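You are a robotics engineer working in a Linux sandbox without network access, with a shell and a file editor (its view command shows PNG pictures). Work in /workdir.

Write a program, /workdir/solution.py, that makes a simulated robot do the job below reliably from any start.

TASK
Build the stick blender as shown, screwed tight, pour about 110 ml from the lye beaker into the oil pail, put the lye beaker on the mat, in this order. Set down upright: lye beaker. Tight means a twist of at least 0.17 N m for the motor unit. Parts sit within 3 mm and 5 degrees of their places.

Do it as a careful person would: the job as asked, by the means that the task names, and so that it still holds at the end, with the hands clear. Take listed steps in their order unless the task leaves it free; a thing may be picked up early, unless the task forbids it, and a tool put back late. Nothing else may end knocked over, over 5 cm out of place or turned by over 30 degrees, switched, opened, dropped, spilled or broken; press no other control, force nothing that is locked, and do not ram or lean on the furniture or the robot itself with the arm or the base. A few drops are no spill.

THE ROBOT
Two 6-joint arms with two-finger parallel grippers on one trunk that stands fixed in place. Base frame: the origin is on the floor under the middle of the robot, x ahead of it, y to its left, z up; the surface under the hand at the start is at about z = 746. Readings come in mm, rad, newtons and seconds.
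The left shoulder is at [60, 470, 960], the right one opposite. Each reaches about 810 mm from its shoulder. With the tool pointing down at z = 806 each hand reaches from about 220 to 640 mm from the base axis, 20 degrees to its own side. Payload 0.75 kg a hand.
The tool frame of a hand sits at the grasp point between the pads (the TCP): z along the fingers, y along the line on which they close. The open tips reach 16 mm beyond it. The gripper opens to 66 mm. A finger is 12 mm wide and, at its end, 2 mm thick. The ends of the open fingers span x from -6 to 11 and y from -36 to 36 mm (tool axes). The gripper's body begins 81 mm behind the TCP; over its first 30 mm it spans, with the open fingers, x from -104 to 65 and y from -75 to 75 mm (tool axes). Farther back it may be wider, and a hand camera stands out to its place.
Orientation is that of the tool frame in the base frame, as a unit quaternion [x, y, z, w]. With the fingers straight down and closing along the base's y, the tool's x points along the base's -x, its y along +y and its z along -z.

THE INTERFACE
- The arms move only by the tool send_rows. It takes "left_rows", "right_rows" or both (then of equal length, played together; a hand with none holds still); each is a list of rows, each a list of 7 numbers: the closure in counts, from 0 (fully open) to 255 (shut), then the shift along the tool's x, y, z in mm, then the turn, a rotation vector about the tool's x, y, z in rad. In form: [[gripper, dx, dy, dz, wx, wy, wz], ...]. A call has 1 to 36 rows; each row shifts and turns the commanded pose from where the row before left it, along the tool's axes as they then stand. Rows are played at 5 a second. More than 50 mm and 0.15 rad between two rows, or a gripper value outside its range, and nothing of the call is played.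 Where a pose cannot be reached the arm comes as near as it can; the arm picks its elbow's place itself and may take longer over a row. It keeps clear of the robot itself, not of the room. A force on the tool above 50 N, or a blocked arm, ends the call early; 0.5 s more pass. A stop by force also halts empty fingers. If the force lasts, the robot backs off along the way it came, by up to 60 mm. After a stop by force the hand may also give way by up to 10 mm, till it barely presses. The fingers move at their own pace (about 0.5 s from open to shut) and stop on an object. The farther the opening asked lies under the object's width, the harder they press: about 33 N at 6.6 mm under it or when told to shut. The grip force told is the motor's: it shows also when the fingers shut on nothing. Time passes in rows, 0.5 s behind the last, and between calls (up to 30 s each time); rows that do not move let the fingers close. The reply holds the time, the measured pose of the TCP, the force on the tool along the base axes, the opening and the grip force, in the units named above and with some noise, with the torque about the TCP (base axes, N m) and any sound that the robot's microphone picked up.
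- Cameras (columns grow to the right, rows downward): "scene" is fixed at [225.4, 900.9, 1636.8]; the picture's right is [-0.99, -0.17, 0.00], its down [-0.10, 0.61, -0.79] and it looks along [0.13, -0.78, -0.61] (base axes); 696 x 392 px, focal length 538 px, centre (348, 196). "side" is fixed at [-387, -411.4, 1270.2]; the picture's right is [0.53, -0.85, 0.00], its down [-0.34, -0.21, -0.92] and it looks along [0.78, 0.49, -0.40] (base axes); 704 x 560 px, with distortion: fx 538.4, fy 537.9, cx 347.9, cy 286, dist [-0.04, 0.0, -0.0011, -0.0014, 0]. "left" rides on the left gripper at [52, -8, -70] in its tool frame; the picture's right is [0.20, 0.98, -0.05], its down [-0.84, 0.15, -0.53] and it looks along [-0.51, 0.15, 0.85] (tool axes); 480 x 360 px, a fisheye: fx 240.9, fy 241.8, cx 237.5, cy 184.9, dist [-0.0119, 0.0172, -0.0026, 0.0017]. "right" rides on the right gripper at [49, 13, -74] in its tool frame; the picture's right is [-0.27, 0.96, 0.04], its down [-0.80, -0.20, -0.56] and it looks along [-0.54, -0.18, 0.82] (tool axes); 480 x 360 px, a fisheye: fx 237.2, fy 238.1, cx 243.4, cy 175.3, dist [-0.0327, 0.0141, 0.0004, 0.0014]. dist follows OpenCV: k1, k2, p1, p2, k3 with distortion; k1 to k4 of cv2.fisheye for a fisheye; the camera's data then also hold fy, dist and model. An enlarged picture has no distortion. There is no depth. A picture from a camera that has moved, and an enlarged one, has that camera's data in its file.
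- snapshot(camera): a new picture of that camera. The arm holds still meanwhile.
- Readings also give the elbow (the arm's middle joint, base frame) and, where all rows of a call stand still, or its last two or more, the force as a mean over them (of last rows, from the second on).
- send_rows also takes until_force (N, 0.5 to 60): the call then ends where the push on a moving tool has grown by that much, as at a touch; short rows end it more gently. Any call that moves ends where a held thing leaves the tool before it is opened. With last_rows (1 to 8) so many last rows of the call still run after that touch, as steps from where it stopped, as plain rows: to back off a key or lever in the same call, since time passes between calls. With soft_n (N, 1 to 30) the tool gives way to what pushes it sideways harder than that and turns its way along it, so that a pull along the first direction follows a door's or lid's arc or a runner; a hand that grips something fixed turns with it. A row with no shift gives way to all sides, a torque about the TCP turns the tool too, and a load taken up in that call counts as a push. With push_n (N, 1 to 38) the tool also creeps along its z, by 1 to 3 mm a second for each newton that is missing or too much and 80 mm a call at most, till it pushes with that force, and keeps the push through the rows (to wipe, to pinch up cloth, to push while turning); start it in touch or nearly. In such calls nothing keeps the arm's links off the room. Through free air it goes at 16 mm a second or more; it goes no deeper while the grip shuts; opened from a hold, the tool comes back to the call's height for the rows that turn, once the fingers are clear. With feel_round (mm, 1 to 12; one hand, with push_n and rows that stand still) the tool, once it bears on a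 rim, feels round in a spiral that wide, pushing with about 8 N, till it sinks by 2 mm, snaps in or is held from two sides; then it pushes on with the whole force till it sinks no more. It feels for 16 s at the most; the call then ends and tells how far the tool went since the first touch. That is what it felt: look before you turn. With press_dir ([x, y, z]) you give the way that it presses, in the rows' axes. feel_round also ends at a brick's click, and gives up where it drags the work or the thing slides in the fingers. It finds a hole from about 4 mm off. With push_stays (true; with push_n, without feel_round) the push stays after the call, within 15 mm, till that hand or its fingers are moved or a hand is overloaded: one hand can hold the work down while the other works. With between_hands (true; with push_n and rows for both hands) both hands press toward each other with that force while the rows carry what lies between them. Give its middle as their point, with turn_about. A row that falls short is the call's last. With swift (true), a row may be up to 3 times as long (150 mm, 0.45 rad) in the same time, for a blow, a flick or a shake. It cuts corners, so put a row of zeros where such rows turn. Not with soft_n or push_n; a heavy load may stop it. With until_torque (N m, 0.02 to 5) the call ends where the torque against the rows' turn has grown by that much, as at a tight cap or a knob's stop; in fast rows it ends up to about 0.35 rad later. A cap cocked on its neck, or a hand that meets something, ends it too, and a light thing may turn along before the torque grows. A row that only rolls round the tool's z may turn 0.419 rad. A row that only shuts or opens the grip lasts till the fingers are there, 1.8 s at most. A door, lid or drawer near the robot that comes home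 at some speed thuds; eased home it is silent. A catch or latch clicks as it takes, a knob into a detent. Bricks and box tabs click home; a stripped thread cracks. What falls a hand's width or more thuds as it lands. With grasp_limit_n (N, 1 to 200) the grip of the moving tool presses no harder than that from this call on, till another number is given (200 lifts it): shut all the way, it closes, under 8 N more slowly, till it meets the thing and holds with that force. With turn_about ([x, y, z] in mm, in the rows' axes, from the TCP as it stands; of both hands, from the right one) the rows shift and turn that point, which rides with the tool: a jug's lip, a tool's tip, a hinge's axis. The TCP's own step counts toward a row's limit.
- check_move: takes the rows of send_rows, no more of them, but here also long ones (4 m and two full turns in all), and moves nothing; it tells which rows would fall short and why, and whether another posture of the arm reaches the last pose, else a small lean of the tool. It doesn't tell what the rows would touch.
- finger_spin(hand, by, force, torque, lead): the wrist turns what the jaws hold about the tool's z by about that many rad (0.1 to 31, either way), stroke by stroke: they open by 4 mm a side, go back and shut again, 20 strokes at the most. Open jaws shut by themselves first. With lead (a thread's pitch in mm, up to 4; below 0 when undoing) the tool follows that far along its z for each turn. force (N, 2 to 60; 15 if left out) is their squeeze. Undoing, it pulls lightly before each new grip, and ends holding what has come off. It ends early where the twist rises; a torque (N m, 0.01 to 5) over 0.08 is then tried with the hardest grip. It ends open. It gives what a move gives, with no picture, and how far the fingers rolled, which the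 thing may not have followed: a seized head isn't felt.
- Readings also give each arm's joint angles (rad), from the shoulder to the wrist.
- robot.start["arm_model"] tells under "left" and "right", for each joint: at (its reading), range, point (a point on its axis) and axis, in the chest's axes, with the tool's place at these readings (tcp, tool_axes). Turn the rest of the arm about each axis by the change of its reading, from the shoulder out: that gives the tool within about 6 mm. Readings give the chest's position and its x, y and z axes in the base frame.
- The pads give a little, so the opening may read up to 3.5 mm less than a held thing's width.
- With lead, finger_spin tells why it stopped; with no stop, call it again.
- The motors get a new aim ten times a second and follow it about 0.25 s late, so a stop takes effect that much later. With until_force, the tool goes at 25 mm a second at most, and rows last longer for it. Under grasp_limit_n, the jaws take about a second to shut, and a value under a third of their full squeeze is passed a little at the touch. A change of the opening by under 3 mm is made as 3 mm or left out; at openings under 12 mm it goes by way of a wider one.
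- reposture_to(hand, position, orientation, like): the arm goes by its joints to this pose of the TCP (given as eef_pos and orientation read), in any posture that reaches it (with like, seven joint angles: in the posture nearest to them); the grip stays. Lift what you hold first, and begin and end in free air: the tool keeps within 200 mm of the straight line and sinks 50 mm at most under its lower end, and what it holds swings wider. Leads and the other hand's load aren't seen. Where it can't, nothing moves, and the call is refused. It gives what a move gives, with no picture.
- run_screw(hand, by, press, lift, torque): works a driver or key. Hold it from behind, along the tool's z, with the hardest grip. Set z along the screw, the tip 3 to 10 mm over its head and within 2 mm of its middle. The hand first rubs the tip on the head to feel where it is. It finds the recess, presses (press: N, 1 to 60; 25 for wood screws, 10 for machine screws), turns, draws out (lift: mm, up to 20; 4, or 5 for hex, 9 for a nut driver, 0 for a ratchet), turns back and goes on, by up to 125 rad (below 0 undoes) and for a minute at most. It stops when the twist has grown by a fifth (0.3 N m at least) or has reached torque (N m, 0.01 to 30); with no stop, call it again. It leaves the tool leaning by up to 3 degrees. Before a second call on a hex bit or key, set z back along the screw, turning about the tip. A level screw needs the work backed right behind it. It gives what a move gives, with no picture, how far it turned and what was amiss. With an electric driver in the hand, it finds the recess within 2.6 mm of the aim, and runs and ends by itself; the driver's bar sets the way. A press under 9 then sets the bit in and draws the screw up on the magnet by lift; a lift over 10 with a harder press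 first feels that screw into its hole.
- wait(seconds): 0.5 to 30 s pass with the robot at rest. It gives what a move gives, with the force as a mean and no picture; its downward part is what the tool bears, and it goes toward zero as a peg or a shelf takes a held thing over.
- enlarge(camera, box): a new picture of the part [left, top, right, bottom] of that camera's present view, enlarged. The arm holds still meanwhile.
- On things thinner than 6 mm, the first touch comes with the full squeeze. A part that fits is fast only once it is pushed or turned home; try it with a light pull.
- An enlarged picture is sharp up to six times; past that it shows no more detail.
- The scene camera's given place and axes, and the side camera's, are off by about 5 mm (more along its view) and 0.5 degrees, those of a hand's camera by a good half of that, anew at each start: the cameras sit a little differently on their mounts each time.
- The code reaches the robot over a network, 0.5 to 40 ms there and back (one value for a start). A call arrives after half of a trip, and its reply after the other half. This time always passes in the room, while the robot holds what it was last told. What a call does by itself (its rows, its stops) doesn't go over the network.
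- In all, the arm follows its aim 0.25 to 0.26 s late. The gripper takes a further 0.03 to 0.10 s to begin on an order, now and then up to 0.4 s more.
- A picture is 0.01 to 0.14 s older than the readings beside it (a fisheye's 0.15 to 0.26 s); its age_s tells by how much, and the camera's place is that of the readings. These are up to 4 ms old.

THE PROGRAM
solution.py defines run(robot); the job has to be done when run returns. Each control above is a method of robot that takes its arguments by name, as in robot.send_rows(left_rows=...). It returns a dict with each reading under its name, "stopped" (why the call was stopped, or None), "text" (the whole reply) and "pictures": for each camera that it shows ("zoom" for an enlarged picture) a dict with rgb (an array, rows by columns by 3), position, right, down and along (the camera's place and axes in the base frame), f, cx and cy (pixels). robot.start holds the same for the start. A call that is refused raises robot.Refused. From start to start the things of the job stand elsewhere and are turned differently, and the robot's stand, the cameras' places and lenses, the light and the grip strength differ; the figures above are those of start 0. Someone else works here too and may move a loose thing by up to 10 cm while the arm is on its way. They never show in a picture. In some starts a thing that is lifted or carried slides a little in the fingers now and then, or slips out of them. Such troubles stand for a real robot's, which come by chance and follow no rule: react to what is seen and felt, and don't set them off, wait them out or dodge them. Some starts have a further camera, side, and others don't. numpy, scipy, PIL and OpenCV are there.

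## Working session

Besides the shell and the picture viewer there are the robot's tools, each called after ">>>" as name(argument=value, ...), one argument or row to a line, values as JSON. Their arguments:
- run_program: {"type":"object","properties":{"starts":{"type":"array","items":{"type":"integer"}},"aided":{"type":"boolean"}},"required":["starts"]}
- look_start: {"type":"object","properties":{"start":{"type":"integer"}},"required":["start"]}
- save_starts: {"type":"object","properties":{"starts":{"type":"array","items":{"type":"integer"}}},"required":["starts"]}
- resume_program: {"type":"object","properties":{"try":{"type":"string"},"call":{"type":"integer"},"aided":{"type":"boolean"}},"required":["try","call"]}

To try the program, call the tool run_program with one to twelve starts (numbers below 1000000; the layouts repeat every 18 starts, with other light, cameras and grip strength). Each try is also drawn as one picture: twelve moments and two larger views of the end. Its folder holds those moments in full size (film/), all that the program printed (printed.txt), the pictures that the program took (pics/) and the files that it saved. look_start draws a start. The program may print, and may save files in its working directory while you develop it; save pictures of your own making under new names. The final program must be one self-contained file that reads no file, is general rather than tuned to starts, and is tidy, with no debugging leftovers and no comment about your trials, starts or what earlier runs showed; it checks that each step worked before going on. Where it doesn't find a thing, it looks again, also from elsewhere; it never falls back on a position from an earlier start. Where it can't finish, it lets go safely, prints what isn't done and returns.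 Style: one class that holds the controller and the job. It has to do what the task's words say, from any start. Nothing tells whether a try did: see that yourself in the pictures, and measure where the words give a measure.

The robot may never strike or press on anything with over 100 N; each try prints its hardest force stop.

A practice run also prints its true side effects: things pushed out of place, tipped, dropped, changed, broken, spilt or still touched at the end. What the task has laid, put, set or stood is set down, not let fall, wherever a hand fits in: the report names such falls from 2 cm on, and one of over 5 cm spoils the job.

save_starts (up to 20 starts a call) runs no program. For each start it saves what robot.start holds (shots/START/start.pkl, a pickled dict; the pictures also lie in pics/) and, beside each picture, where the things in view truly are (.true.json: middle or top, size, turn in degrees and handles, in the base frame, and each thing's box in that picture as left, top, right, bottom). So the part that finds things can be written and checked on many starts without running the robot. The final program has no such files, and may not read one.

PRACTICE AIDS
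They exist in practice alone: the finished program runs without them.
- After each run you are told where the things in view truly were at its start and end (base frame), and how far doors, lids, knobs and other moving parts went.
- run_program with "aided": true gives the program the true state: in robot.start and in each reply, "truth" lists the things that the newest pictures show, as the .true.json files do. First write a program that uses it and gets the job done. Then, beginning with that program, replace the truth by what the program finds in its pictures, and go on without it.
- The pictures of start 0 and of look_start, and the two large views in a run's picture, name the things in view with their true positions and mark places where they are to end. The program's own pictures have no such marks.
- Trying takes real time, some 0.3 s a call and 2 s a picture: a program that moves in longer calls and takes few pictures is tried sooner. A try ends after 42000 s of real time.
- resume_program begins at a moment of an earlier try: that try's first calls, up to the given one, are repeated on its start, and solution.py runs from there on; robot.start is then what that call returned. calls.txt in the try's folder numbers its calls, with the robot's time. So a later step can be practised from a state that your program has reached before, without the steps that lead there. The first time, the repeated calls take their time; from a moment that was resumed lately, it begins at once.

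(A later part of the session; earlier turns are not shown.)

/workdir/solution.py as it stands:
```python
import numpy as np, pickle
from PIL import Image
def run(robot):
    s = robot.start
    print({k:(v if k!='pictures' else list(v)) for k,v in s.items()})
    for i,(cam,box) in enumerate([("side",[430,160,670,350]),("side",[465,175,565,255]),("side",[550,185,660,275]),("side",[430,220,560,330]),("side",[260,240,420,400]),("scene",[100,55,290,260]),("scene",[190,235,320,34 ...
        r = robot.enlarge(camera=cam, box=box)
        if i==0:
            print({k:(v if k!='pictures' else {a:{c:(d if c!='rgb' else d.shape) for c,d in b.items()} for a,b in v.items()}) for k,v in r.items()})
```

View /workdir/dev/m_scene0.png

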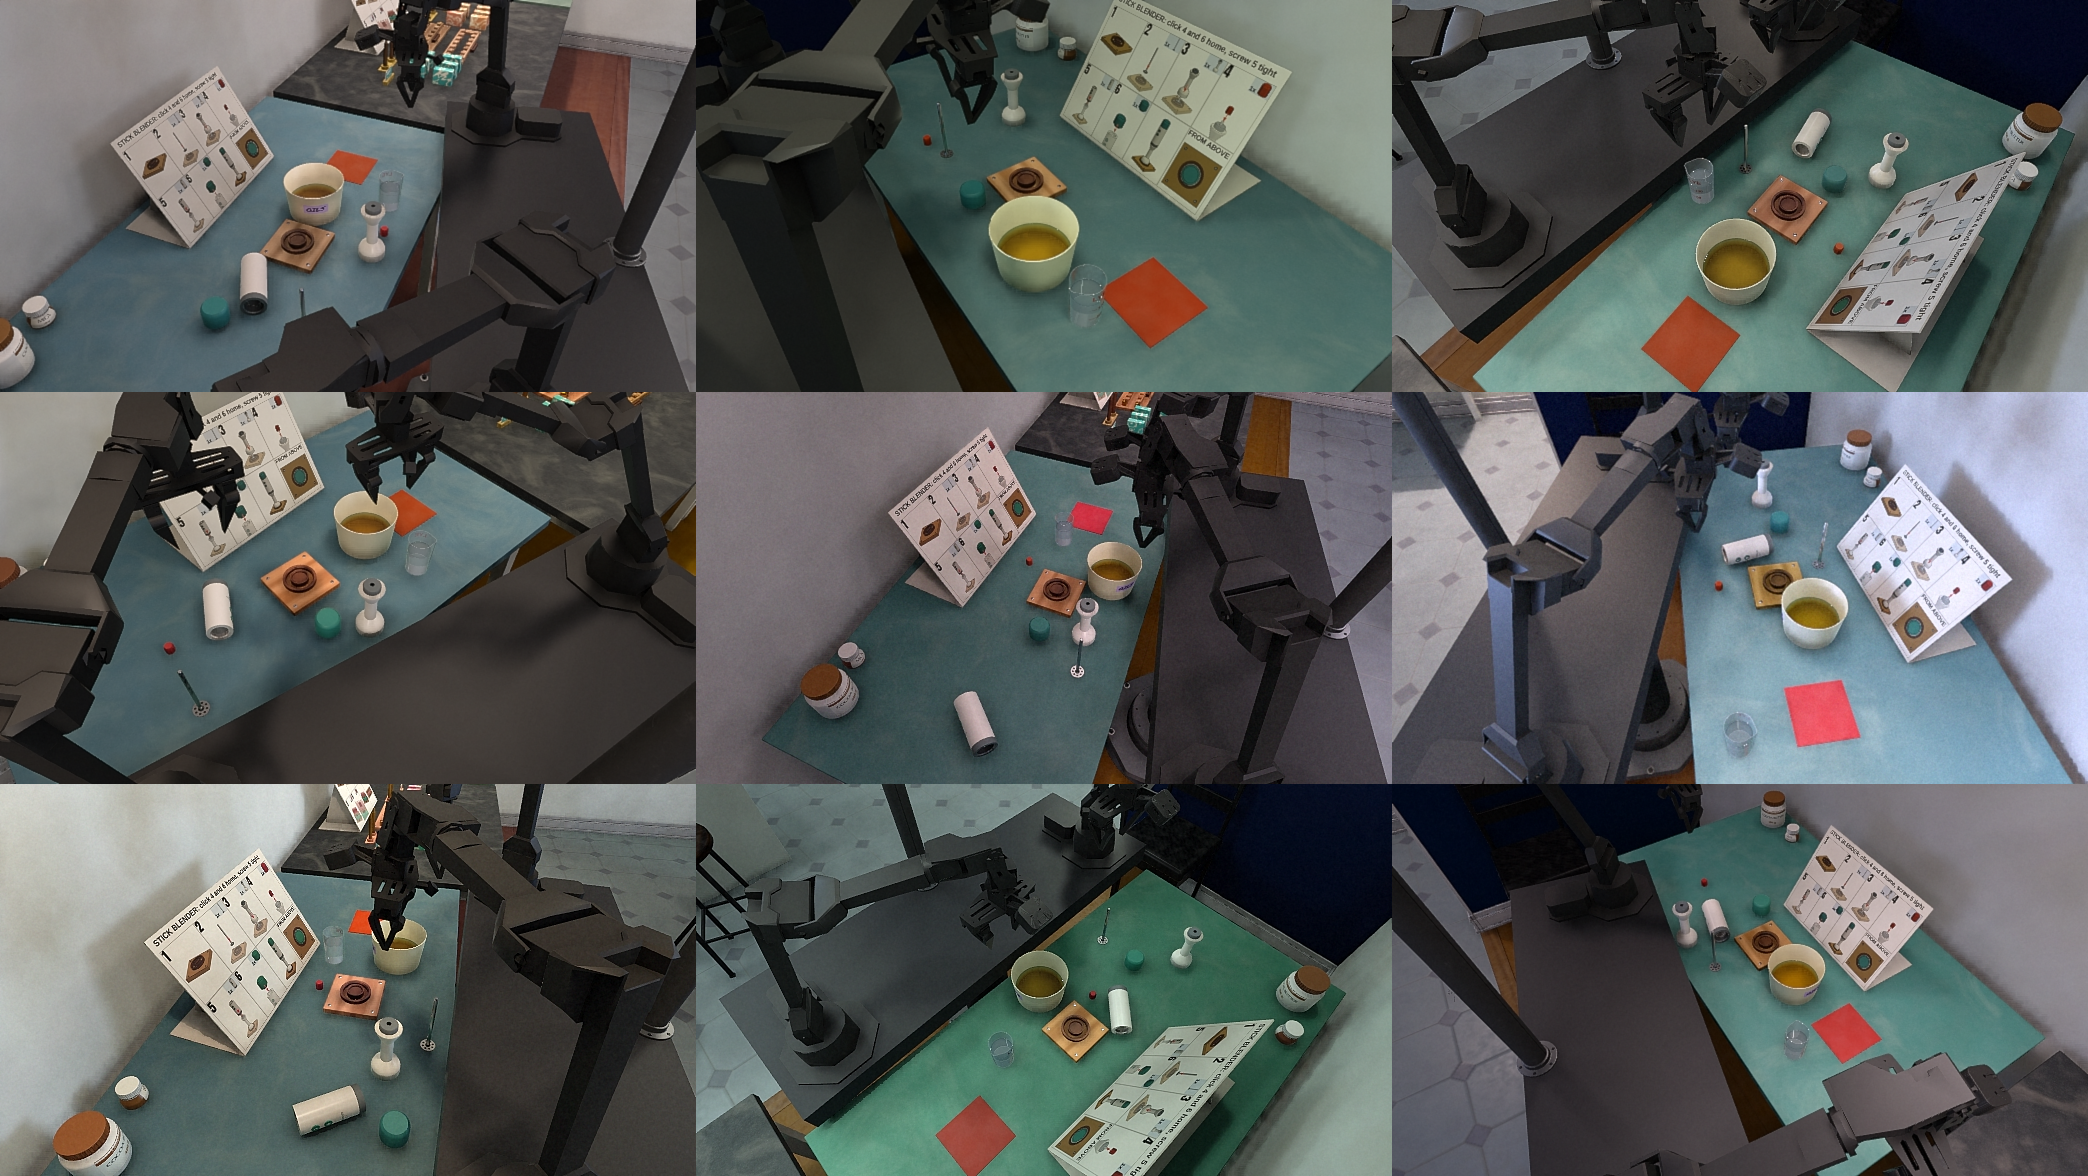

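View /workdir/dev/m_scene1.png

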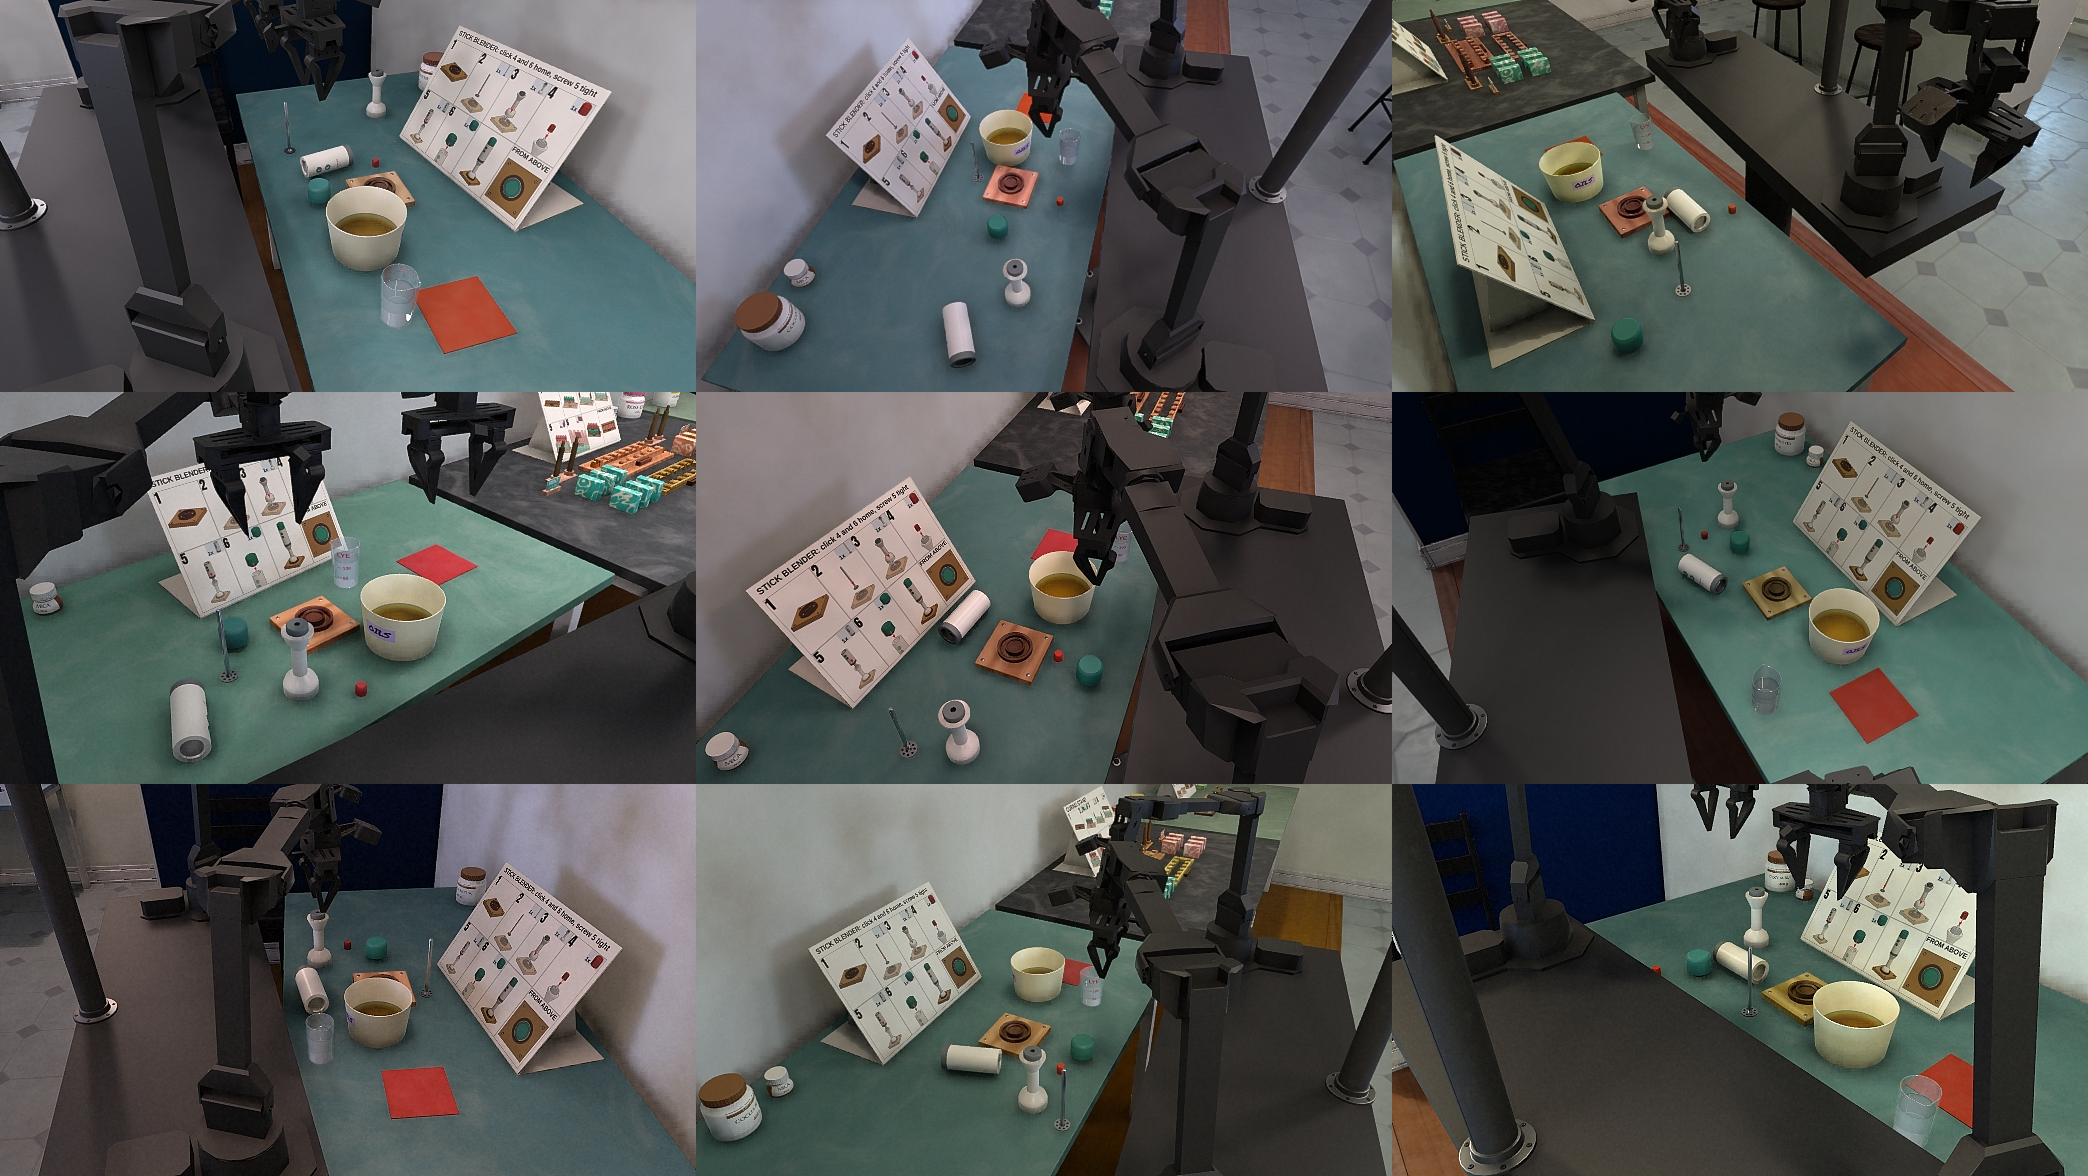

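```bash
cd /workdir; cat > dev/kin.py <<'EOF'
import numpy as np, pickle, time
from scipy.spatial.transform import Rotation as Rot
SIDE = {'left': 1.0, 'right': -1.0}
UP, FORE, HAND, KINK = 305.85, 300.0, 199.7, 0.19595
def rx(a): c,s=np.cos(a),np.sin(a); return np.array([[1,0,0],[0,c,-s],[0,s,c]])
def ry(a): c,s=np.cos(a),np.sin(a); return np.array([[c,0,s],[0,1,0],[-s,0,c]])
def rz(a): c,s=np.cos(a),np.sin(a); return np.array([[c,-s,0],[s,c,0],[0,0,1]])
def q6(hand, q7):
    m = -SIDE[hand]
    return np.array([m*q7[0], q7[1], q7[3], m*q7[4], q7[5], m*q7[6]])
def q7(hand, q):
    m = -SIDE[hand]
    return [float(v) for v in (m*q[0], q[1], 0, q[2], m*q[3], q[4], m*q[5])]
def chain(hand, q):
    S = np.array([60, 470*SIDE[hand], 960.])
    R0 = rz(q[0]); R1 = R0@ry(q[1]+KINK); E = S + R1[:,2]*UP
    R2 = R0@ry(q[1]+q[2]); W = E + R2[:,2]*FORE
    R3 = R2@rz(q[3]); R4 = R3@ry(q[4]); R5 = R4@rz(q[5])
    P = W + R5[:,2]*HAND
    return P, R5, np.array([S,S,E,W,W,W]), np.array([[0,0,1.],R0[:,1],R0[:,1],R2[:,2],R3[:,1],R4[:,2]])
def fk(hand,q): return chain(hand,q)[:2]
LO = np.array([-3.05,-1.815,0.035,-3.05,-1.83,-3.05]); HI = np.array([3.05,1.2217,3.1,3.05,2.199,3.05])
def ik(hand,P,R):
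    S = np.array([60, 470*SIDE[hand], 960.])
    W = P - R[:,2]*HAND - S
    d = np.linalg.norm(W)
    c = (d*d-UP*UP-FORE*FORE)/(2*UP*FORE)
    if abs(c)>1: return []
    b = np.arccos(c); q0 = np.arctan2(W[1],W[0])
    q1 = np.arctan2(np.hypot(W[0],W[1]),W[2]) - np.arctan2(FORE*np.sin(b),UP+FORE*np.cos(b)) - KINK
    q2 = b+KINK
    M = (rz(q0)@ry(q1+q2)).T@R
    out=[]
    for s in (1,-1):
        q4 = s*np.arccos(np.clip(M[2,2],-1,1)); q3=np.arctan2(s*M[1,2],s*M[0,2]); q5=np.arctan2(s*M[2,1],-s*M[2,0])
        q=np.array([q0,q1,q2,q3,q4,q5])
        if (q>=LO).all() and (q<=HI).all(): out.append(q)
    return out
def tool(az,pitch,roll=0):
    return rz(az)@ry(np.pi/2+pitch)@rz(roll)
EOF
cat > dev/t1.py <<'EOF'
from kin import *
np.set_printoptions(precision=3,suppress=True,linewidth=200)
for s in range(20):
    d = pickle.load(open(f'../shots/{s}/start.pkl','rb'))
    for h in SIDE:
        q=q6(h,d['arm_model'][h]['at']); P,R=fk(h,q)
        Rm=Rot.from_quat(d[h+'_orientation']).as_matrix(); Pm=np.array(d[h+'_eef_pos'])
        c=d['pictures'][h]
        print(s,h,P-Pm, '%.2f'%np.degrees(Rot.from_matrix(R.T@Rm).magnitude()), 'cam',(Rm.T@(c['position']-Pm)).round(0), (Rm.T@c['along']).round(2),(Rm.T@c['right']).round(2), c['f'], c['rgb'].shape, c.get('model'), d['pictures']['scene'].get('model'))
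EOF
cd dev; python3 t1.py
```

```text
0 left [-0.189 -0.     0.067] 0.04 cam [ 52.  -6. -71.] [-0.51  0.15  0.85] [ 0.2   0.98 -0.05] 240.9 (360, 480, 3) fisheye None
0 right [-0.044  0.082 -0.025] 0.13 cam [ 51.  13. -74.] [-0.53 -0.18  0.83] [-0.27  0.96  0.04] 237.2 (360, 480, 3) fisheye None
1 left [-0.007  0.297 -0.101] 0.12 cam [ 54.  -7. -72.] [-0.52  0.1   0.85] [ 0.15  0.99 -0.02] 244.5 (360, 480, 3) fisheye None
1 right [ 0.03   0.098 -0.04 ] 0.09 cam [ 54.  10. -71.] [-0.6  -0.14  0.79] [-0.27  0.96 -0.03] 225.1 (360, 480, 3) fisheye None
2 left [-0.063  0.073  0.053] 0.09 cam [ 53. -18. -72.] [-0.62  0.1   0.77] [0.21 0.98 0.05] 235.0 (360, 480, 3) fisheye None
2 right [-0.098 -0.049  0.087] 0.09 cam [ 54.  18. -71.] [-0.53 -0.11  0.84] [-0.21  0.98 -0.01] 209.3 (360, 480, 3) fisheye None
3 left [-0.081 -0.048  0.12 ] 0.06 cam [ 45. -14. -71.] [-0.6   0.13  0.79] [ 0.21  0.98 -0.  ] 224.7 (360, 480, 3) fisheye None
3 right [-0.1   -0.14   0.042] 0.14 cam [ 52.  13. -69.] [-0.51 -0.2   0.84] [-0.33  0.94  0.02] 241.4 (360, 480, 3) fisheye None
4 left [-0.108 -0.013  0.061] 0.08 cam [ 51.  -6. -71.] [-0.6   0.19  0.78] [ 0.27  0.96 -0.03] 237.2 (360, 480, 3) fisheye None
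4 right [-0.098 -0.011  0.167] 0.03 cam [ 51.   8. -69.] [-0.6  -0.18  0.78] [-0.28  0.96  0.01] 208.9 (360, 480, 3) fisheye None
5 left [-0.17   0.097 -0.163] 0.13 cam [ 49. -15. -73.] [-0.6  0.1  0.8] [0.16 0.99 0.  ] 213.9 (360, 480, 3) fisheye None
5 right [-0.067 -0.124  0.16 ] 0.09 cam [ 54.  20. -69.] [-0.59 -0.18  0.78] [-0.22  0.97  0.06] 222.2 (360, 480, 3) fisheye None
6 left [-0.154  0.094 -0.061] 0.10 cam [ 48. -14. -73.] [-0.65  0.14  0.75] [0.22 0.98 0.01] 238.8 (360, 480, 3) fisheye None
6 right [ 0.095 -0.067 -0.075] 0.05 cam [ 50.  13. -70.] [-0.55 -0.08  0.83] [-0.15  0.99  0.  ] 218.7 (360, 480, 3) fisheye None
7 left [-0.016  0.032 -0.034] 0.09 cam [ 48. -11. -74.] [-0.58  0.2   0.79] [ 0.24  0.97 -0.06] 234.6 (360, 480, 3) fisheye None
7 right [-0.052 -0.049  0.08 ] 0.11 cam [ 48.   8. -69.] [-0.62 -0.09  0.78] [-0.18  0.98 -0.03] 219.4 (360, 480, 3) fisheye None
8 left [-0.041  0.105  0.05 ] 0.06 cam [ 53. -17. -72.] [-0.54  0.09  0.84] [0.27 0.96 0.08] 253.3 (360, 480, 3) fisheye None
8 right [ 0.036 -0.075 -0.004] 0.06 cam [ 51.  19. -71.] [-0.63 -0.13  0.76] [-0.23  0.97 -0.03] 225.9 (360, 480, 3) fisheye None
9 left [-0.092 -0.243  0.033] 0.08 cam [ 50.  -7. -74.] [-0.5   0.18  0.85] [ 0.25  0.97 -0.06] 212.0 (360, 480, 3) fisheye None
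9 right [-0.197  0.161  0.023] 0.15 cam [ 48.   8. -70.] [-0.55 -0.2   0.81] [-0.21  0.97  0.1 ] 232.4 (360, 480, 3) fisheye None
10 left [-0.109 -0.024 -0.015] 0.06 cam [ 47. -16. -70.] [-0.51  0.14  0.85] [0.32 0.95 0.03] 224.6 (360, 480, 3) fisheye None
10 right [ 0.038 -0.092 -0.111] 0.09 cam [ 49.   9. -68.] [-0.61 -0.21  0.77] [-0.3   0.95  0.02] 231.2 (360, 480, 3) fisheye None
11 left [-0.167 -0.025  0.075] 0.10 cam [ 55.  -9. -70.] [-0.53  0.2   0.83] [0.37 0.93 0.01] 223.9 (360, 480, 3) fisheye None
11 right [-0.085 -0.01  -0.076] 0.08 cam [ 56.  11. -72.] [-0.62 -0.21  0.75] [-0.28  0.96  0.04] 240.2 (360, 480, 3) fisheye None
12 left [-0.259  0.086  0.121] 0.08 cam [ 47.  -9. -72.] [-0.62  0.12  0.78] [0.25 0.97 0.04] 237.7 (360, 480, 3) fisheye None
12 right [-0.032  0.049 -0.127] 0.04 cam [ 50.  15. -69.] [-0.58 -0.2   0.79] [-0.35  0.94 -0.01] 242.7 (360, 480, 3) fisheye None
13 left [-0.298 -0.09  -0.042] 0.09 cam [ 54. -19. -72.] [-0.58  0.19  0.79] [ 0.3   0.96 -0.02] 214.6 (360, 480, 3) fisheye None
13 right [ 0.054 -0.001  0.199] 0.10 cam [ 51.  19. -73.] [-0.58 -0.14  0.8 ] [-0.22  0.98  0.02] 236.9 (360, 480, 3) fisheye None
14 left [ 0.119 -0.013 -0.16 ] 0.18 cam [ 53. -12. -72.] [-0.57  0.14  0.81] [0.25 0.97 0.01] 224.4 (360, 480, 3) fisheye None
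14 right [ 0.031 -0.004  0.069] 0.10 cam [ 55.  11. -73.] [-0.54 -0.08  0.84] [-0.21  0.98 -0.04] 221.3 (360, 480, 3) fisheye None
15 left [-0.045  0.002  0.353] 0.12 cam [ 54.  -9. -73.] [-0.63  0.18  0.75] [0.31 0.95 0.03] 214.9 (360, 480, 3) fisheye None
15 right [-0.251 -0.012  0.15 ] 0.08 cam [ 52.  12. -69.] [-0.57 -0.08  0.82] [-0.28  0.95 -0.1 ] 225.8 (360, 480, 3) fisheye None
16 left [-0.04  -0.095  0.178] 0.13 cam [ 58. -10. -75.] [-0.54  0.13  0.83] [ 0.17  0.98 -0.04] 219.5 (360, 480, 3) fisheye None
16 right [ 0.052 -0.124  0.029] 0.09 cam [ 47.  16. -72.] [-0.54 -0.14  0.83] [-0.23  0.97  0.01] 236.2 (360, 480, 3) fisheye None
17 left [-0.289  0.117  0.128] 0.07 cam [ 48. -14. -73.] [-0.55  0.11  0.83] [0.23 0.97 0.02] 215.5 (360, 480, 3) fisheye None
17 right [-0.239  0.226  0.025] 0.11 cam [ 56.  11. -74.] [-0.64 -0.16  0.75] [-0.31  0.95 -0.06] 220.3 (360, 480, 3) fisheye None
18 left [ 0.164  0.163 -0.032] 0.14 cam [ 49.  -6. -74.] [-0.55  0.19  0.81] [ 0.31  0.95 -0.01] 227.1 (360, 480, 3) fisheye None
18 right [-0.039  0.094  0.274] 0.16 cam [ 55.  10. -74.] [-0.61 -0.11  0.79] [-0.27  0.96 -0.07] 234.2 (360, 480, 3) fisheye None
19 left [-0.232  0.049 -0.225] 0.09 cam [ 48.  -6. -72.] [-0.61  0.09  0.79] [0.21 0.98 0.05] 231.3 (360, 480, 3) fisheye None
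19 right [-0.021  0.179  0.011] 0.02 cam [ 51.  14. -74.] [-0.53 -0.15  0.83] [-0.28  0.96 -0.01] 238.4 (360, 480, 3) fisheye None
```

```bash
cd /workdir; cat > dev/e1.py <<'EOF'
np.set_printoptions(precision=2,suppress=True,linewidth=200)
def run(robot):
    log=[]
    def call(name, **kw):
        t=time.time(); r=getattr(robot,name)(**kw); log.append((name,kw,r,time.time()-t)); return r
    def pose(r,h): return np.array(r[h+'_eef_pos']), Rot.from_quat(r[h+'_orientation']).as_matrix()
    def show(tag,r,h,P,R):
        p,m=pose(r,h); print(tag, r['t'], 'err',p-P, np.degrees(Rot.from_matrix(m@R.T).as_rotvec()), r[h+'_contact_force'], r[h+'_ft_torque'], r['stopped'], list(r['pictures']), '%.1f'%log[-1][3])
    h='left'
    P=np.array([380,250,1000.]); R=tool(-0.6,0.9)
    r=call('reposture_to',hand=h,position=list(P),orientation=list(Rot.from_matrix(R).as_quat()),like=q7(h,ik(h,P,R)[0]))
    print(r['text']); show('rep',r,h,P,R)
    r=call('send_rows',left_rows=[[0,0,0,0,0,0,0]]*2); print(r['text']); show('zero',r,h,P,R)
    r=call('send_rows',left_rows=[[0,0,0,0,0,0,0]]*2); show('zero',r,h,P,R)
    r=call('wait',seconds=3); show('wait',r,h,P,R)
    for ax in range(3):
        for d in [1,1,1,1,1,5,-1,-1,-1,-1,-1,-5]:
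            v=np.zeros(3); v[ax]=d; P=P+v
            r=call('send_rows',left_rows=[[0,*(R.T@v),0,0,0]]); show(f'ax{ax} {d}',r,h,P,R)
    r=call('check_move',left_rows=[[0,0,0,400,0,0,0]]); print(r['text'])
    r=call('snapshot',camera='left'); print(r['text'], list(r), log[-1][3])
    r=call('send_rows',left_rows=[[255,0,0,0,0,0,0]]); print(r['text'])
    r=call('snapshot',camera='left')
    r=call('enlarge',camera='left',box=[160,110,320,230]); print(r['text'], log[-1][3], {k:v for k,v in r['pictures']['zoom'].items() if k!='rgb'}, r['pictures']['zoom']['rgb'].shape)
    r=call('enlarge',camera='left',box=[0,0,480,360]); print(r['text'], log[-1][3], {k:v for k,v in r['pictures']['zoom'].items() if k!='rgb'}, r['pictures']['zoom']['rgb'].shape)
    r=call('enlarge',camera='left',box=[0,100,160,260]); print(r['text'], log[-1][3], {k:v for k,v in r['pictures']['zoom'].items() if k!='rgb'}, r['pictures']['zoom']['rgb'].shape)
    r=call('enlarge',camera='scene',box=[200,150,400,350]); print(r['text'], log[-1][3], {k:v for k,v in r['pictures']['zoom'].items() if k!='rgb'}, r['pictures']['zoom']['rgb'].shape)
    for g in (200,150,100,50,20):
        r=call('send_rows',left_rows=[[g,0,0,0,0,0,0]]); print(g,r['left_finger_gap'],r['t'])
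    import os,sys; print(os.getcwd(), os.listdir('.'), sys.version, os.cpu_count())
EOF
cat dev/kin.py dev/e1.py > solution.py
```

```text
(no output)
```

>>> run_program(
  starts=[0],
  aided=true,
)

```text
start 0: the program ran to its end; ended at 39 s after 53 calls; force stops 0; side effects: none; picture: runs/003_start0/film.png
truly, at the start (base frame, mm): beater rod middle [422.0, 267.0, 821.0], turned -65.0 degrees; blender shaft middle [326.0, 3.0, 818.0], turned 133.0 degrees; drive coupling middle [305.0, -68.0, 756.0], turned -77.0 degrees; motor unit middle [559.0, 163.0, 774.0], turned -73.0 degrees; battery pack middle [612.0, 252.0, 771.0], turned -20.0 degrees; lye beaker middle [306.0, -178.0, 793.0], turned 25.0 degrees; oil pail middle [491.0, -131.0, 794.0], turned -164.0 degrees; mat top [438.0, -331.0, 749.0], turned -104.0 degrees
truly, at the end (base frame, mm): beater rod middle [422.0, 267.0, 821.0], turned -65.0 degrees; blender shaft middle [326.0, 3.0, 818.0], turned 133.0 degrees; drive coupling middle [305.0, -68.0, 756.0], turned -77.0 degrees; motor unit middle [559.0, 163.0, 774.0], turned -73.0 degrees; battery pack middle [612.0, 252.0, 771.0], turned -20.0 degrees; lye beaker middle [306.0, -178.0, 793.0], turned 25.0 degrees; oil pail middle [491.0, -131.0, 794.0], turned -164.0 degrees; mat top [438.0, -331.0, 749.0], turned -104.0 degrees
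-9.1] [1.13 1.25 0.15] [3.9, -2.2, 0.9] [0.16, 0.18, -0.02] None [] 0.4
ax2 -5 33.5 err [-0.1  0.7 -4.6] [0.68 0.63 0.18] [3.8, -3.9, 4.6] [0.18, 0.19, -0.01] None [] 0.5
every row is in reach
taken ['stopped', 'text', 'taken', 'truth', 'pictures'] 0.4998054504394531
t: 34.7
left_eef_pos: [379.4, 249.9, 995.1]
left_orientation: [0.28, 0.904, -0.096, 0.308]
left_contact_force: [-0.4, -2.1, 1.1]
left_mean force: [1.96, -2.41, 1.84]
left_ft_torque: [-0.06, -0.21, 0.0]
left_finger_gap: 0.0
left_gripper_force: 25.4
left_joint angles: [0.604, -0.236, 0.0, 2.19, -0.002, 0.532, 0.005]
left_elbow: [50.0, 476.8, 1266.0]
right_eef_pos: [269.3, -108.2, 1109.9]
right_orientation: [0.0, 1.0, -0.003, -0.002]
right_contact_force: [3.6, 5.8, 5.6]
right_mean force: [3.58, 5.74, 5.5]
right_ft_torque: [-0.26, 0.25, 0.03]
right_finger_gap: 65.9
right_gripper_force: 0.1
right_joint angles: [1.047, 0.237, 0.0, 1.091, 0.0, 1.822, 1.045]
right_elbow: [123.8, -359.1, 1238.0]
left joints allow a turn about the tool's z of: [2.967, -2.967]
chest position: [0.2, -0.1, 960.1]
chest axes: [[1.0, 0.0, 0.0], [0.0, 1.0, 0.0], [0.0, 0.0, 1.0]]
2.79 times; it has an f, cx and cy of its own 0.4081308841705322 {'position': array([ 306.6,  292.4, 1019.8]), 'right': array([ 0.4 ,  0.91, -0.08]), 'down': array([ 0.36, -0.07,  0.93]), 'along': array([ 0.84, -0.4 , -0.36]), 'f': 671.3, 'cx': 231.7, 'cy': 286.0, 'age_s': 0.211} (480, 480, 3)
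0.46 times; it has an f, cx and cy of its own 0.36521291732788086 {'position': array([ 306.6,  292.4, 1019.8]), 'right': array([ 0.4 ,  0.91, -0.08]), 'down': array([ 0.36, -0.07,  0.93]), 'along': array([ 0.84, -0.4 , -0.36]), 'f': 111.9, 'cx': 239.8, 'cy': 239.8, 'age_s': 0.198} (480, 480, 3)
1.57 times; it has an f, cx and cy of its own 0.4750630855560303 {'position': array([ 306.6,  292.4, 1019.8]), 'right': array([ 0.4 ,  0.91, -0.08]), 'down': array([ 0.36, -0.07,  0.93]), 'along': array([ 0.84, -0.4 , -0.36]), 'f': 377.5, 'cx': 605.8, 'cy': 253.8, 'age_s': 0.208} (480, 480, 3)
1.96 times; it has an f, cx and cy of its own 0.29901123046875 {'position': array([ 225.4,  900.9, 1636.8]), 'right': array([-0.99, -0.17,  0.  ]), 'down': array([-0.1 ,  0.61, -0.79]), 'along': array([ 0.13, -0.78, -0.61]), 'f': 1055.5, 'cx': 442.1, 'cy': 90.2, 'age_s': 0.053} (392, 696, 3)
200 14.0 35.7
150 27.0 36.6
100 40.0 37.3
50 52.9 38.2
20 61.0 39.1
/workdir/runs/003_start0 ['.link', 'solution.py', 'printed.txt', 'pics'] 3.13.15 (main, Aug  5 2026, 12:25:43) [GCC 15.3.0] 2
```

```bash
cd /workdir; cat runs/003_start0/printed.txt | cut -c1-330 | head -110 | grep -v "^right_\|^chest"; ls runs/003_start0/pics | head -30
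```

```text
t: 2.2
left_eef_pos: [381.3, 251.1, 988.3]
left_orientation: [0.28, 0.908, -0.091, 0.299]
left_contact_force: [10.7, -5.3, 0.4]
left_ft_torque: [0.08, 0.21, 0.02]
left_finger_gap: 65.9
left_gripper_force: 0.1
left_joint angles: [0.6, -0.215, 0.0, 2.185, -0.009, 0.538, 0.007]
left_elbow: [55.0, 472.8, 1266.0]
rep 2.2 err [  1.3   1.1 -11.7] [1.24 1.6  0.14] [10.7, -5.3, 0.4] [0.08, 0.21, 0.02] None [] 1.4
t: 3.2
left_eef_pos: [380.9, 250.3, 988.1]
left_orientation: [0.28, 0.907, -0.091, 0.3]
left_contact_force: [10.3, -5.7, 0.6]
left_mean force: [10.69, -5.47, 0.85]
left_ft_torque: [0.09, 0.27, 0.04]
left_finger_gap: 65.9
left_gripper_force: 0.1
left_joint angles: [0.604, -0.216, 0.0, 2.187, -0.01, 0.534, 0.01]
left_elbow: [55.0, 473.9, 1266.0]
left joints allow a turn about the tool's z of: [2.967, -2.967]
zero 3.2 err [  0.9   0.3 -11.9] [1.2  1.46 0.12] [10.3, -5.7, 0.6] [0.09, 0.27, 0.04] None [] 0.5
zero 4.1 err [  0.9   0.3 -11.9] [1.2  1.46 0.12] [10.6, -5.9, 1.2] [0.09, 0.27, -0.02] None [] 0.5
wait 7.6 err [  0.9   0.3 -11.9] [1.2  1.46 0.12] [10.3, -5.8, 1.0] [0.09, 0.25, 0.0] None [] 1.7
ax0 1 8.3 err [ -0.1   0.3 -11.9] [1.2  1.46 0.12] [8.0, -3.7, -0.2] [0.09, 0.25, 0.03] None [] 0.6
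ax0 1 9.0 err [ -1.1   0.2 -11.8] [1.3  1.43 0.16] [5.6, -3.8, -0.8] [0.2, 0.23, 0.01] None [] 0.4
ax0 1 9.8 err [ -2.2  -0.1 -11.8] [ 1.27  1.44 -0.08] [3.0, -3.9, -1.9] [0.22, 0.19, -0.05] None [] 0.4
ax0 1 10.5 err [ -3.1   0.  -11.8] [ 1.27  1.44 -0.08] [0.9, -2.1, -2.0] [0.2, 0.19, 0.03] None [] 0.4
ax0 1 11.2 err [ -3.5   1.2 -11.6] [ 1.27  1.44 -0.08] [-1.7, -1.1, -2.5] [0.22, 0.19, 0.0] None [] 0.4
ax0 5 11.9 err [-4.7  1.9 -8. ] [ 0.98  0.99 -0.04] [-6.6, 3.1, -2.2] [0.22, 0.18, -0.02] None [] 0.4
ax0 -1 12.6 err [-3.6  2.  -7.8] [ 0.98  0.99 -0.04] [-4.1, 3.8, -0.9] [0.09, 0.24, 0.0] None [] 0.4
ax0 -1 13.4 err [-2.4  2.2 -7.8] [0.82 0.97 0.08] [-1.2, 3.3, -1.1] [0.08, 0.23, -0.02] None [] 0.5
ax0 -1 14.1 err [-1.6  2.  -7.8] [0.82 0.97 0.08] [0.6, 1.4, 0.7] [0.1, 0.24, 0.01] None [] 0.4
ax0 -1 14.8 err [-0.7  1.8 -7.9] [0.82 0.97 0.08] [4.1, -0.9, 1.3] [0.06, 0.21, 0.03] None [] 0.4
ax0 -1 15.5 err [ 0.1  1.5 -7.9] [0.89 0.95 0.21] [3.0, -0.4, 1.3] [0.08, 0.2, 0.02] None [] 0.4
ax0 -5 16.2 err [  1.3   0.2 -11.2] [1.2  1.46 0.12] [9.9, -5.0, 0.1] [0.02, 0.12, 0.03] None [] 0.4
ax1 1 17.0 err [  0.3  -0.3 -12.1] [1.2  1.46 0.12] [8.9, -7.3, 0.5] [0.17, 0.19, 0.0] None [] 0.4
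ax1 1 17.7 err [ -0.3  -1.1 -11.8] [1.2  1.34 0.03] [9.3, -7.9, 0.8] [0.18, 0.14, 0.01] None [] 0.4
ax1 1 18.4 err [ -0.2  -1.9 -11.8] [1.2  1.34 0.03] [7.1, -6.6, -0.2] [0.13, 0.07, -0.03] None [] 0.5
ax1 1 19.1 err [  0.2  -2.1 -11.5] [1.2  1.34 0.03] [9.4, -7.1, 0.3] [0.12, 0.09, -0.03] None [] 0.4
ax1 1 19.8 err [ -0.2  -2.3 -10.9] [ 1.23  1.3  -0.1 ] [9.5, -7.7, -0.1] [0.0, -0.06, 0.01] None [] 0.4
ax1 5 20.6 err [  0.2  -2.3 -10.5] [ 1.09  1.23 -0.13] [9.1, -9.0, -0.8] [-0.04, -0.17, -0.01] None [] 0.4
ax1 -1 21.3 err [  0.1  -1.2 -10.7] [ 1.12  1.33 -0.14] [9.6, -7.4, -1.6] [-0.02, -0.02, -0.01] None [] 0.4
ax1 -1 22.0 err [  0.1  -0.2 -10.7] [ 1.12  1.33 -0.14] [7.8, -4.7, 0.1] [0.0, 0.07, 0.0] None [] 0.4
ax1 -1 22.7 err [  0.3   1.1 -10.7] [1.2  1.34 0.03] [6.9, -3.2, -0.7] [-0.04, 0.1, 0.01] None [] 0.4
ax1 -1 23.4 err [  0.1   1.7 -10.7] [1.27 1.32 0.17] [5.1, -1.3, -0.7] [0.02, 0.08, 0.0] None [] 0.5
ax1 -1 24.2 err [ -0.7   1.9 -10.6] [1.03 1.28 0.11] [3.2, -0.1, -1.8] [0.0, 0.08, -0.02] None [] 0.4
ax1 -5 24.9 err [-2.7  3.  -9.9] [0.99 1.14 0.09] [-4.1, 4.7, -4.4] [0.0, 0.09, 0.0] None [] 0.4
ax2 1 25.6 err [ -2.3   2.4 -10.4] [0.96 1.04 0.1 ] [-4.6, 2.8, -5.7] [-0.08, -0.18, 0.03] None [] 0.4
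ax2 1 26.3 err [ -2.3   2.4 -11.2] [1.09 1.11 0.13] [-3.2, 4.2, -4.9] [-0.15, -0.21, 0.0] None [] 0.4
ax2 1 27.0 err [ -2.4   2.4 -11.5] [1.13 1.25 0.15] [-3.0, 2.6, -5.9] [-0.18, -0.18, -0.01] None [] 0.4
ax2 1 27.8 err [ -2.1   2.7 -11.8] [1.17 1.36 0.13] [-1.4, 2.1, -6.1] [-0.1, -0.2, 0.01] None [] 0.4
ax2 1 28.5 err [ -2.    2.7 -12.3] [1.17 1.36 0.13] [-2.9, 2.3, -6.6] [-0.13, -0.23, -0.01] None [] 0.5
ax2 5 29.2 err [ -1.7   2.3 -14.9] [1.34 1.57 0.18] [-1.6, 1.4, -5.8] [-0.08, -0.2, -0.02] None [] 0.4
ax2 -1 29.9 err [ -1.7   2.3 -13.9] [1.34 1.57 0.18] [-0.8, 0.9, -7.5] [-0.07, -0.23, -0.06] None [] 0.4
ax2 -1 30.6 err [ -1.8   2.2 -12.9] [1.34 1.57 0.18] [0.0, 0.0, -3.1] [0.18, 0.18, 0.03] None [] 0.4
ax2 -1 31.4 err [ -1.4   1.9 -11.5] [1.27 1.32 0.17] [1.1, 0.5, -1.8] [0.18, 0.18, 0.01] None [] 0.4
ax2 -1 32.1 err [ -1.2   1.8 -10.4] [1.13 1.25 0.15] [3.3, -2.2, 0.1] [0.16, 0.21, -0.01] None [] 0.4
ax2 -1 32.8 err [-0.9  1.6 -9.1] [1.13 1.25 0.15] [3.9, -2.2, 0.9] [0.16, 0.18, -0.02] None [] 0.4
ax2 -5 33.5 err [-0.1  0.7 -4.6] [0.68 0.63 0.18] [3.8, -3.9, 4.6] [0.18, 0.19, -0.01] None [] 0.5
every row is in reach
taken ['stopped', 'text', 'taken', 'truth', 'pictures'] 0.4998054504394531
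t: 34.7
left_eef_pos: [379.4, 249.9, 995.1]
left_orientation: [0.28, 0.904, -0.096, 0.308]
left_contact_force: [-0.4, -2.1, 1.1]
left_mean force: [1.96, -2.41, 1.84]
left_ft_torque: [-0.06, -0.21, 0.0]
left_finger_gap: 0.0
left_gripper_force: 25.4
left_joint angles: [0.604, -0.236, 0.0, 2.19, -0.002, 0.532, 0.005]
left_elbow: [50.0, 476.8, 1266.0]
left joints allow a turn about the tool's z of: [2.967, -2.967]
2.79 times; it has an f, cx and cy of its own 0.4081308841705322 {'position': array([ 306.6,  292.4, 1019.8]), 'right': array([ 0.4 ,  0.91, -0.08]), 'down': array([ 0.36, -0.07,  0.93]), 'along': array([ 0.84, -0.4 , -0.36]), 'f': 671.3, 'cx': 231.7, 'cy': 286.0, 'age_s': 0.211} (480, 480, 3)
0.46 times; it has an f, cx and cy of its own 0.36521291732788086 {'position': array([ 306.6,  292.4, 1019.8]), 'right': array([ 0.4 ,  0.91, -0.08]), 'down': array([ 0.36, -0.07,  0.93]), 'along': array([ 0.84, -0.4 , -0.36]), 'f': 111.9, 'cx': 239.8, 'cy': 239.8, 'age_s': 0.198} (480, 480, 3)
1.57 times; it has an f, cx and cy of its own 0.4750630855560303 {'position': array([ 306.6,  292.4, 1019.8]), 'right': array([ 0.4 ,  0.91, -0.08]), 'down': array([ 0.36, -0.07,  0.93]), 'along': array([ 0.84, -0.4 , -0.36]), 'f': 377.5, 'cx': 605.8, 'cy': 253.8, 'age_s': 0.208} (480, 480, 3)
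1.96 times; it has an f, cx and cy of its own 0.29901123046875 {'position': array([ 225.4,  900.9, 1636.8]), 'right': array([-0.99, -0.17,  0.  ]), 'down': array([-0.1 ,  0.61, -0.79]), 'along': array([ 0.13, -0.78, -0.61]), 'f': 1055.5, 'cx': 442.1, 'cy': 90.2, 'age_s': 0.053} (392, 696, 3)
200 14.0 35.7
000_left.json
000_left.png
000_right.json
000_right.png
000_scene.json
000_scene.png
000_side.json
000_side.png
048_left.json
048_left.png
050_left.json
050_left.png
051_zoom.json
051_zoom.png
052_zoom.json
052_zoom.png
053_zoom.json
053_zoom.png
054_zoom.json
054_zoom.png
```

```bash
cd /workdir; cat > dev/mont.py <<'EOF'
import sys
from PIL import Image
def mont(files, out, cols=3, scale=1.0):
    ims=[Image.open(f).convert('RGB') if isinstance(f,str) else Image.fromarray(f) for f in files]
    w=max(i.size[0] for i in ims); h=max(i.size[1] for i in ims)
    rows=(len(ims)+cols-1)//cols
    M=Image.new('RGB',(w*cols,h*rows))
    for i,im in enumerate(ims): M.paste(im,((i%cols)*w,(i//cols)*h))
    if scale!=1: M=M.resize((int(M.size[0]*scale),int(M.size[1]*scale)),Image.LANCZOS)
    M.save(out)
if __name__=='__main__':
    mont(sys.argv[3:], '/workdir/dev/m.png', int(sys.argv[1]), float(sys.argv[2]))
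EOF
python3 dev/mont.py 2 1 runs/003_start0/pics/{048_left,050_left,051_zoom,052_zoom}.png; ls -la runs/003_start0 runs/003_start0/film; cat runs/003_start0/pics/052_zoom.json
```

```text
runs/003_start0:
total 1084
drwxr-xr-x 4 agent agent    4096 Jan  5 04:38 .
drwxr-xr-x 4 agent agent    4096 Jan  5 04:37 ..
-rw-r--r-- 1 agent agent    1033 Jan  1  1970 calls.txt
drwxr-xr-x 2 agent agent    4096 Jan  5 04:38 film
-rw-r--r-- 1 agent agent 1070406 Jan  1  1970 film.png
drwxr-xr-x 2 agent agent    4096 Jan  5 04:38 pics
-rw-r--r-- 1 agent agent    7953 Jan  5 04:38 printed.txt
-rw-r--r-- 1 agent agent    4251 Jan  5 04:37 solution.py

runs/003_start0/film:
total 2696
drwxr-xr-x 2 agent agent   4096 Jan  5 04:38 .
drwxr-xr-x 4 agent agent   4096 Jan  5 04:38 ..
-rw-r--r-- 1 agent agent 261907 Jan  1  1970 00_0s.png
-rw-r--r-- 1 agent agent 220872 Jan  1  1970 01_8s.png
-rw-r--r-- 1 agent agent 220872 Jan  1  1970 02_8s.png
-rw-r--r-- 1 agent agent 220873 Jan  1  1970 03_13s.png
-rw-r--r-- 1 agent agent 221299 Jan  1  1970 04_18s.png
-rw-r--r-- 1 agent agent 220529 Jan  1  1970 05_23s.png
-rw-r--r-- 1 agent agent 220529 Jan  1  1970 06_23s.png
-rw-r--r-- 1 agent agent 221277 Jan  1  1970 07_28s.png
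-rw-r--r-- 1 agent agent 221386 Jan  1  1970 08_33s.png
-rw-r--r-- 1 agent agent 221022 Jan  1  1970 09_38s.png
-rw-r--r-- 1 agent agent 221022 Jan  1  1970 10_38s.png
-rw-r--r-- 1 agent agent 264275 Jan  1  1970 11_39s.png
{"position": [306.6, 292.4, 1019.8], "right": [0.396, 0.9144, -0.0847], "down": [0.3642, -0.0716, 0.9286], "along": [0.8429, -0.3986, -0.3614], "f": 111.9, "cx": 239.8, "cy": 239.8, "age_s": 0.198}
```

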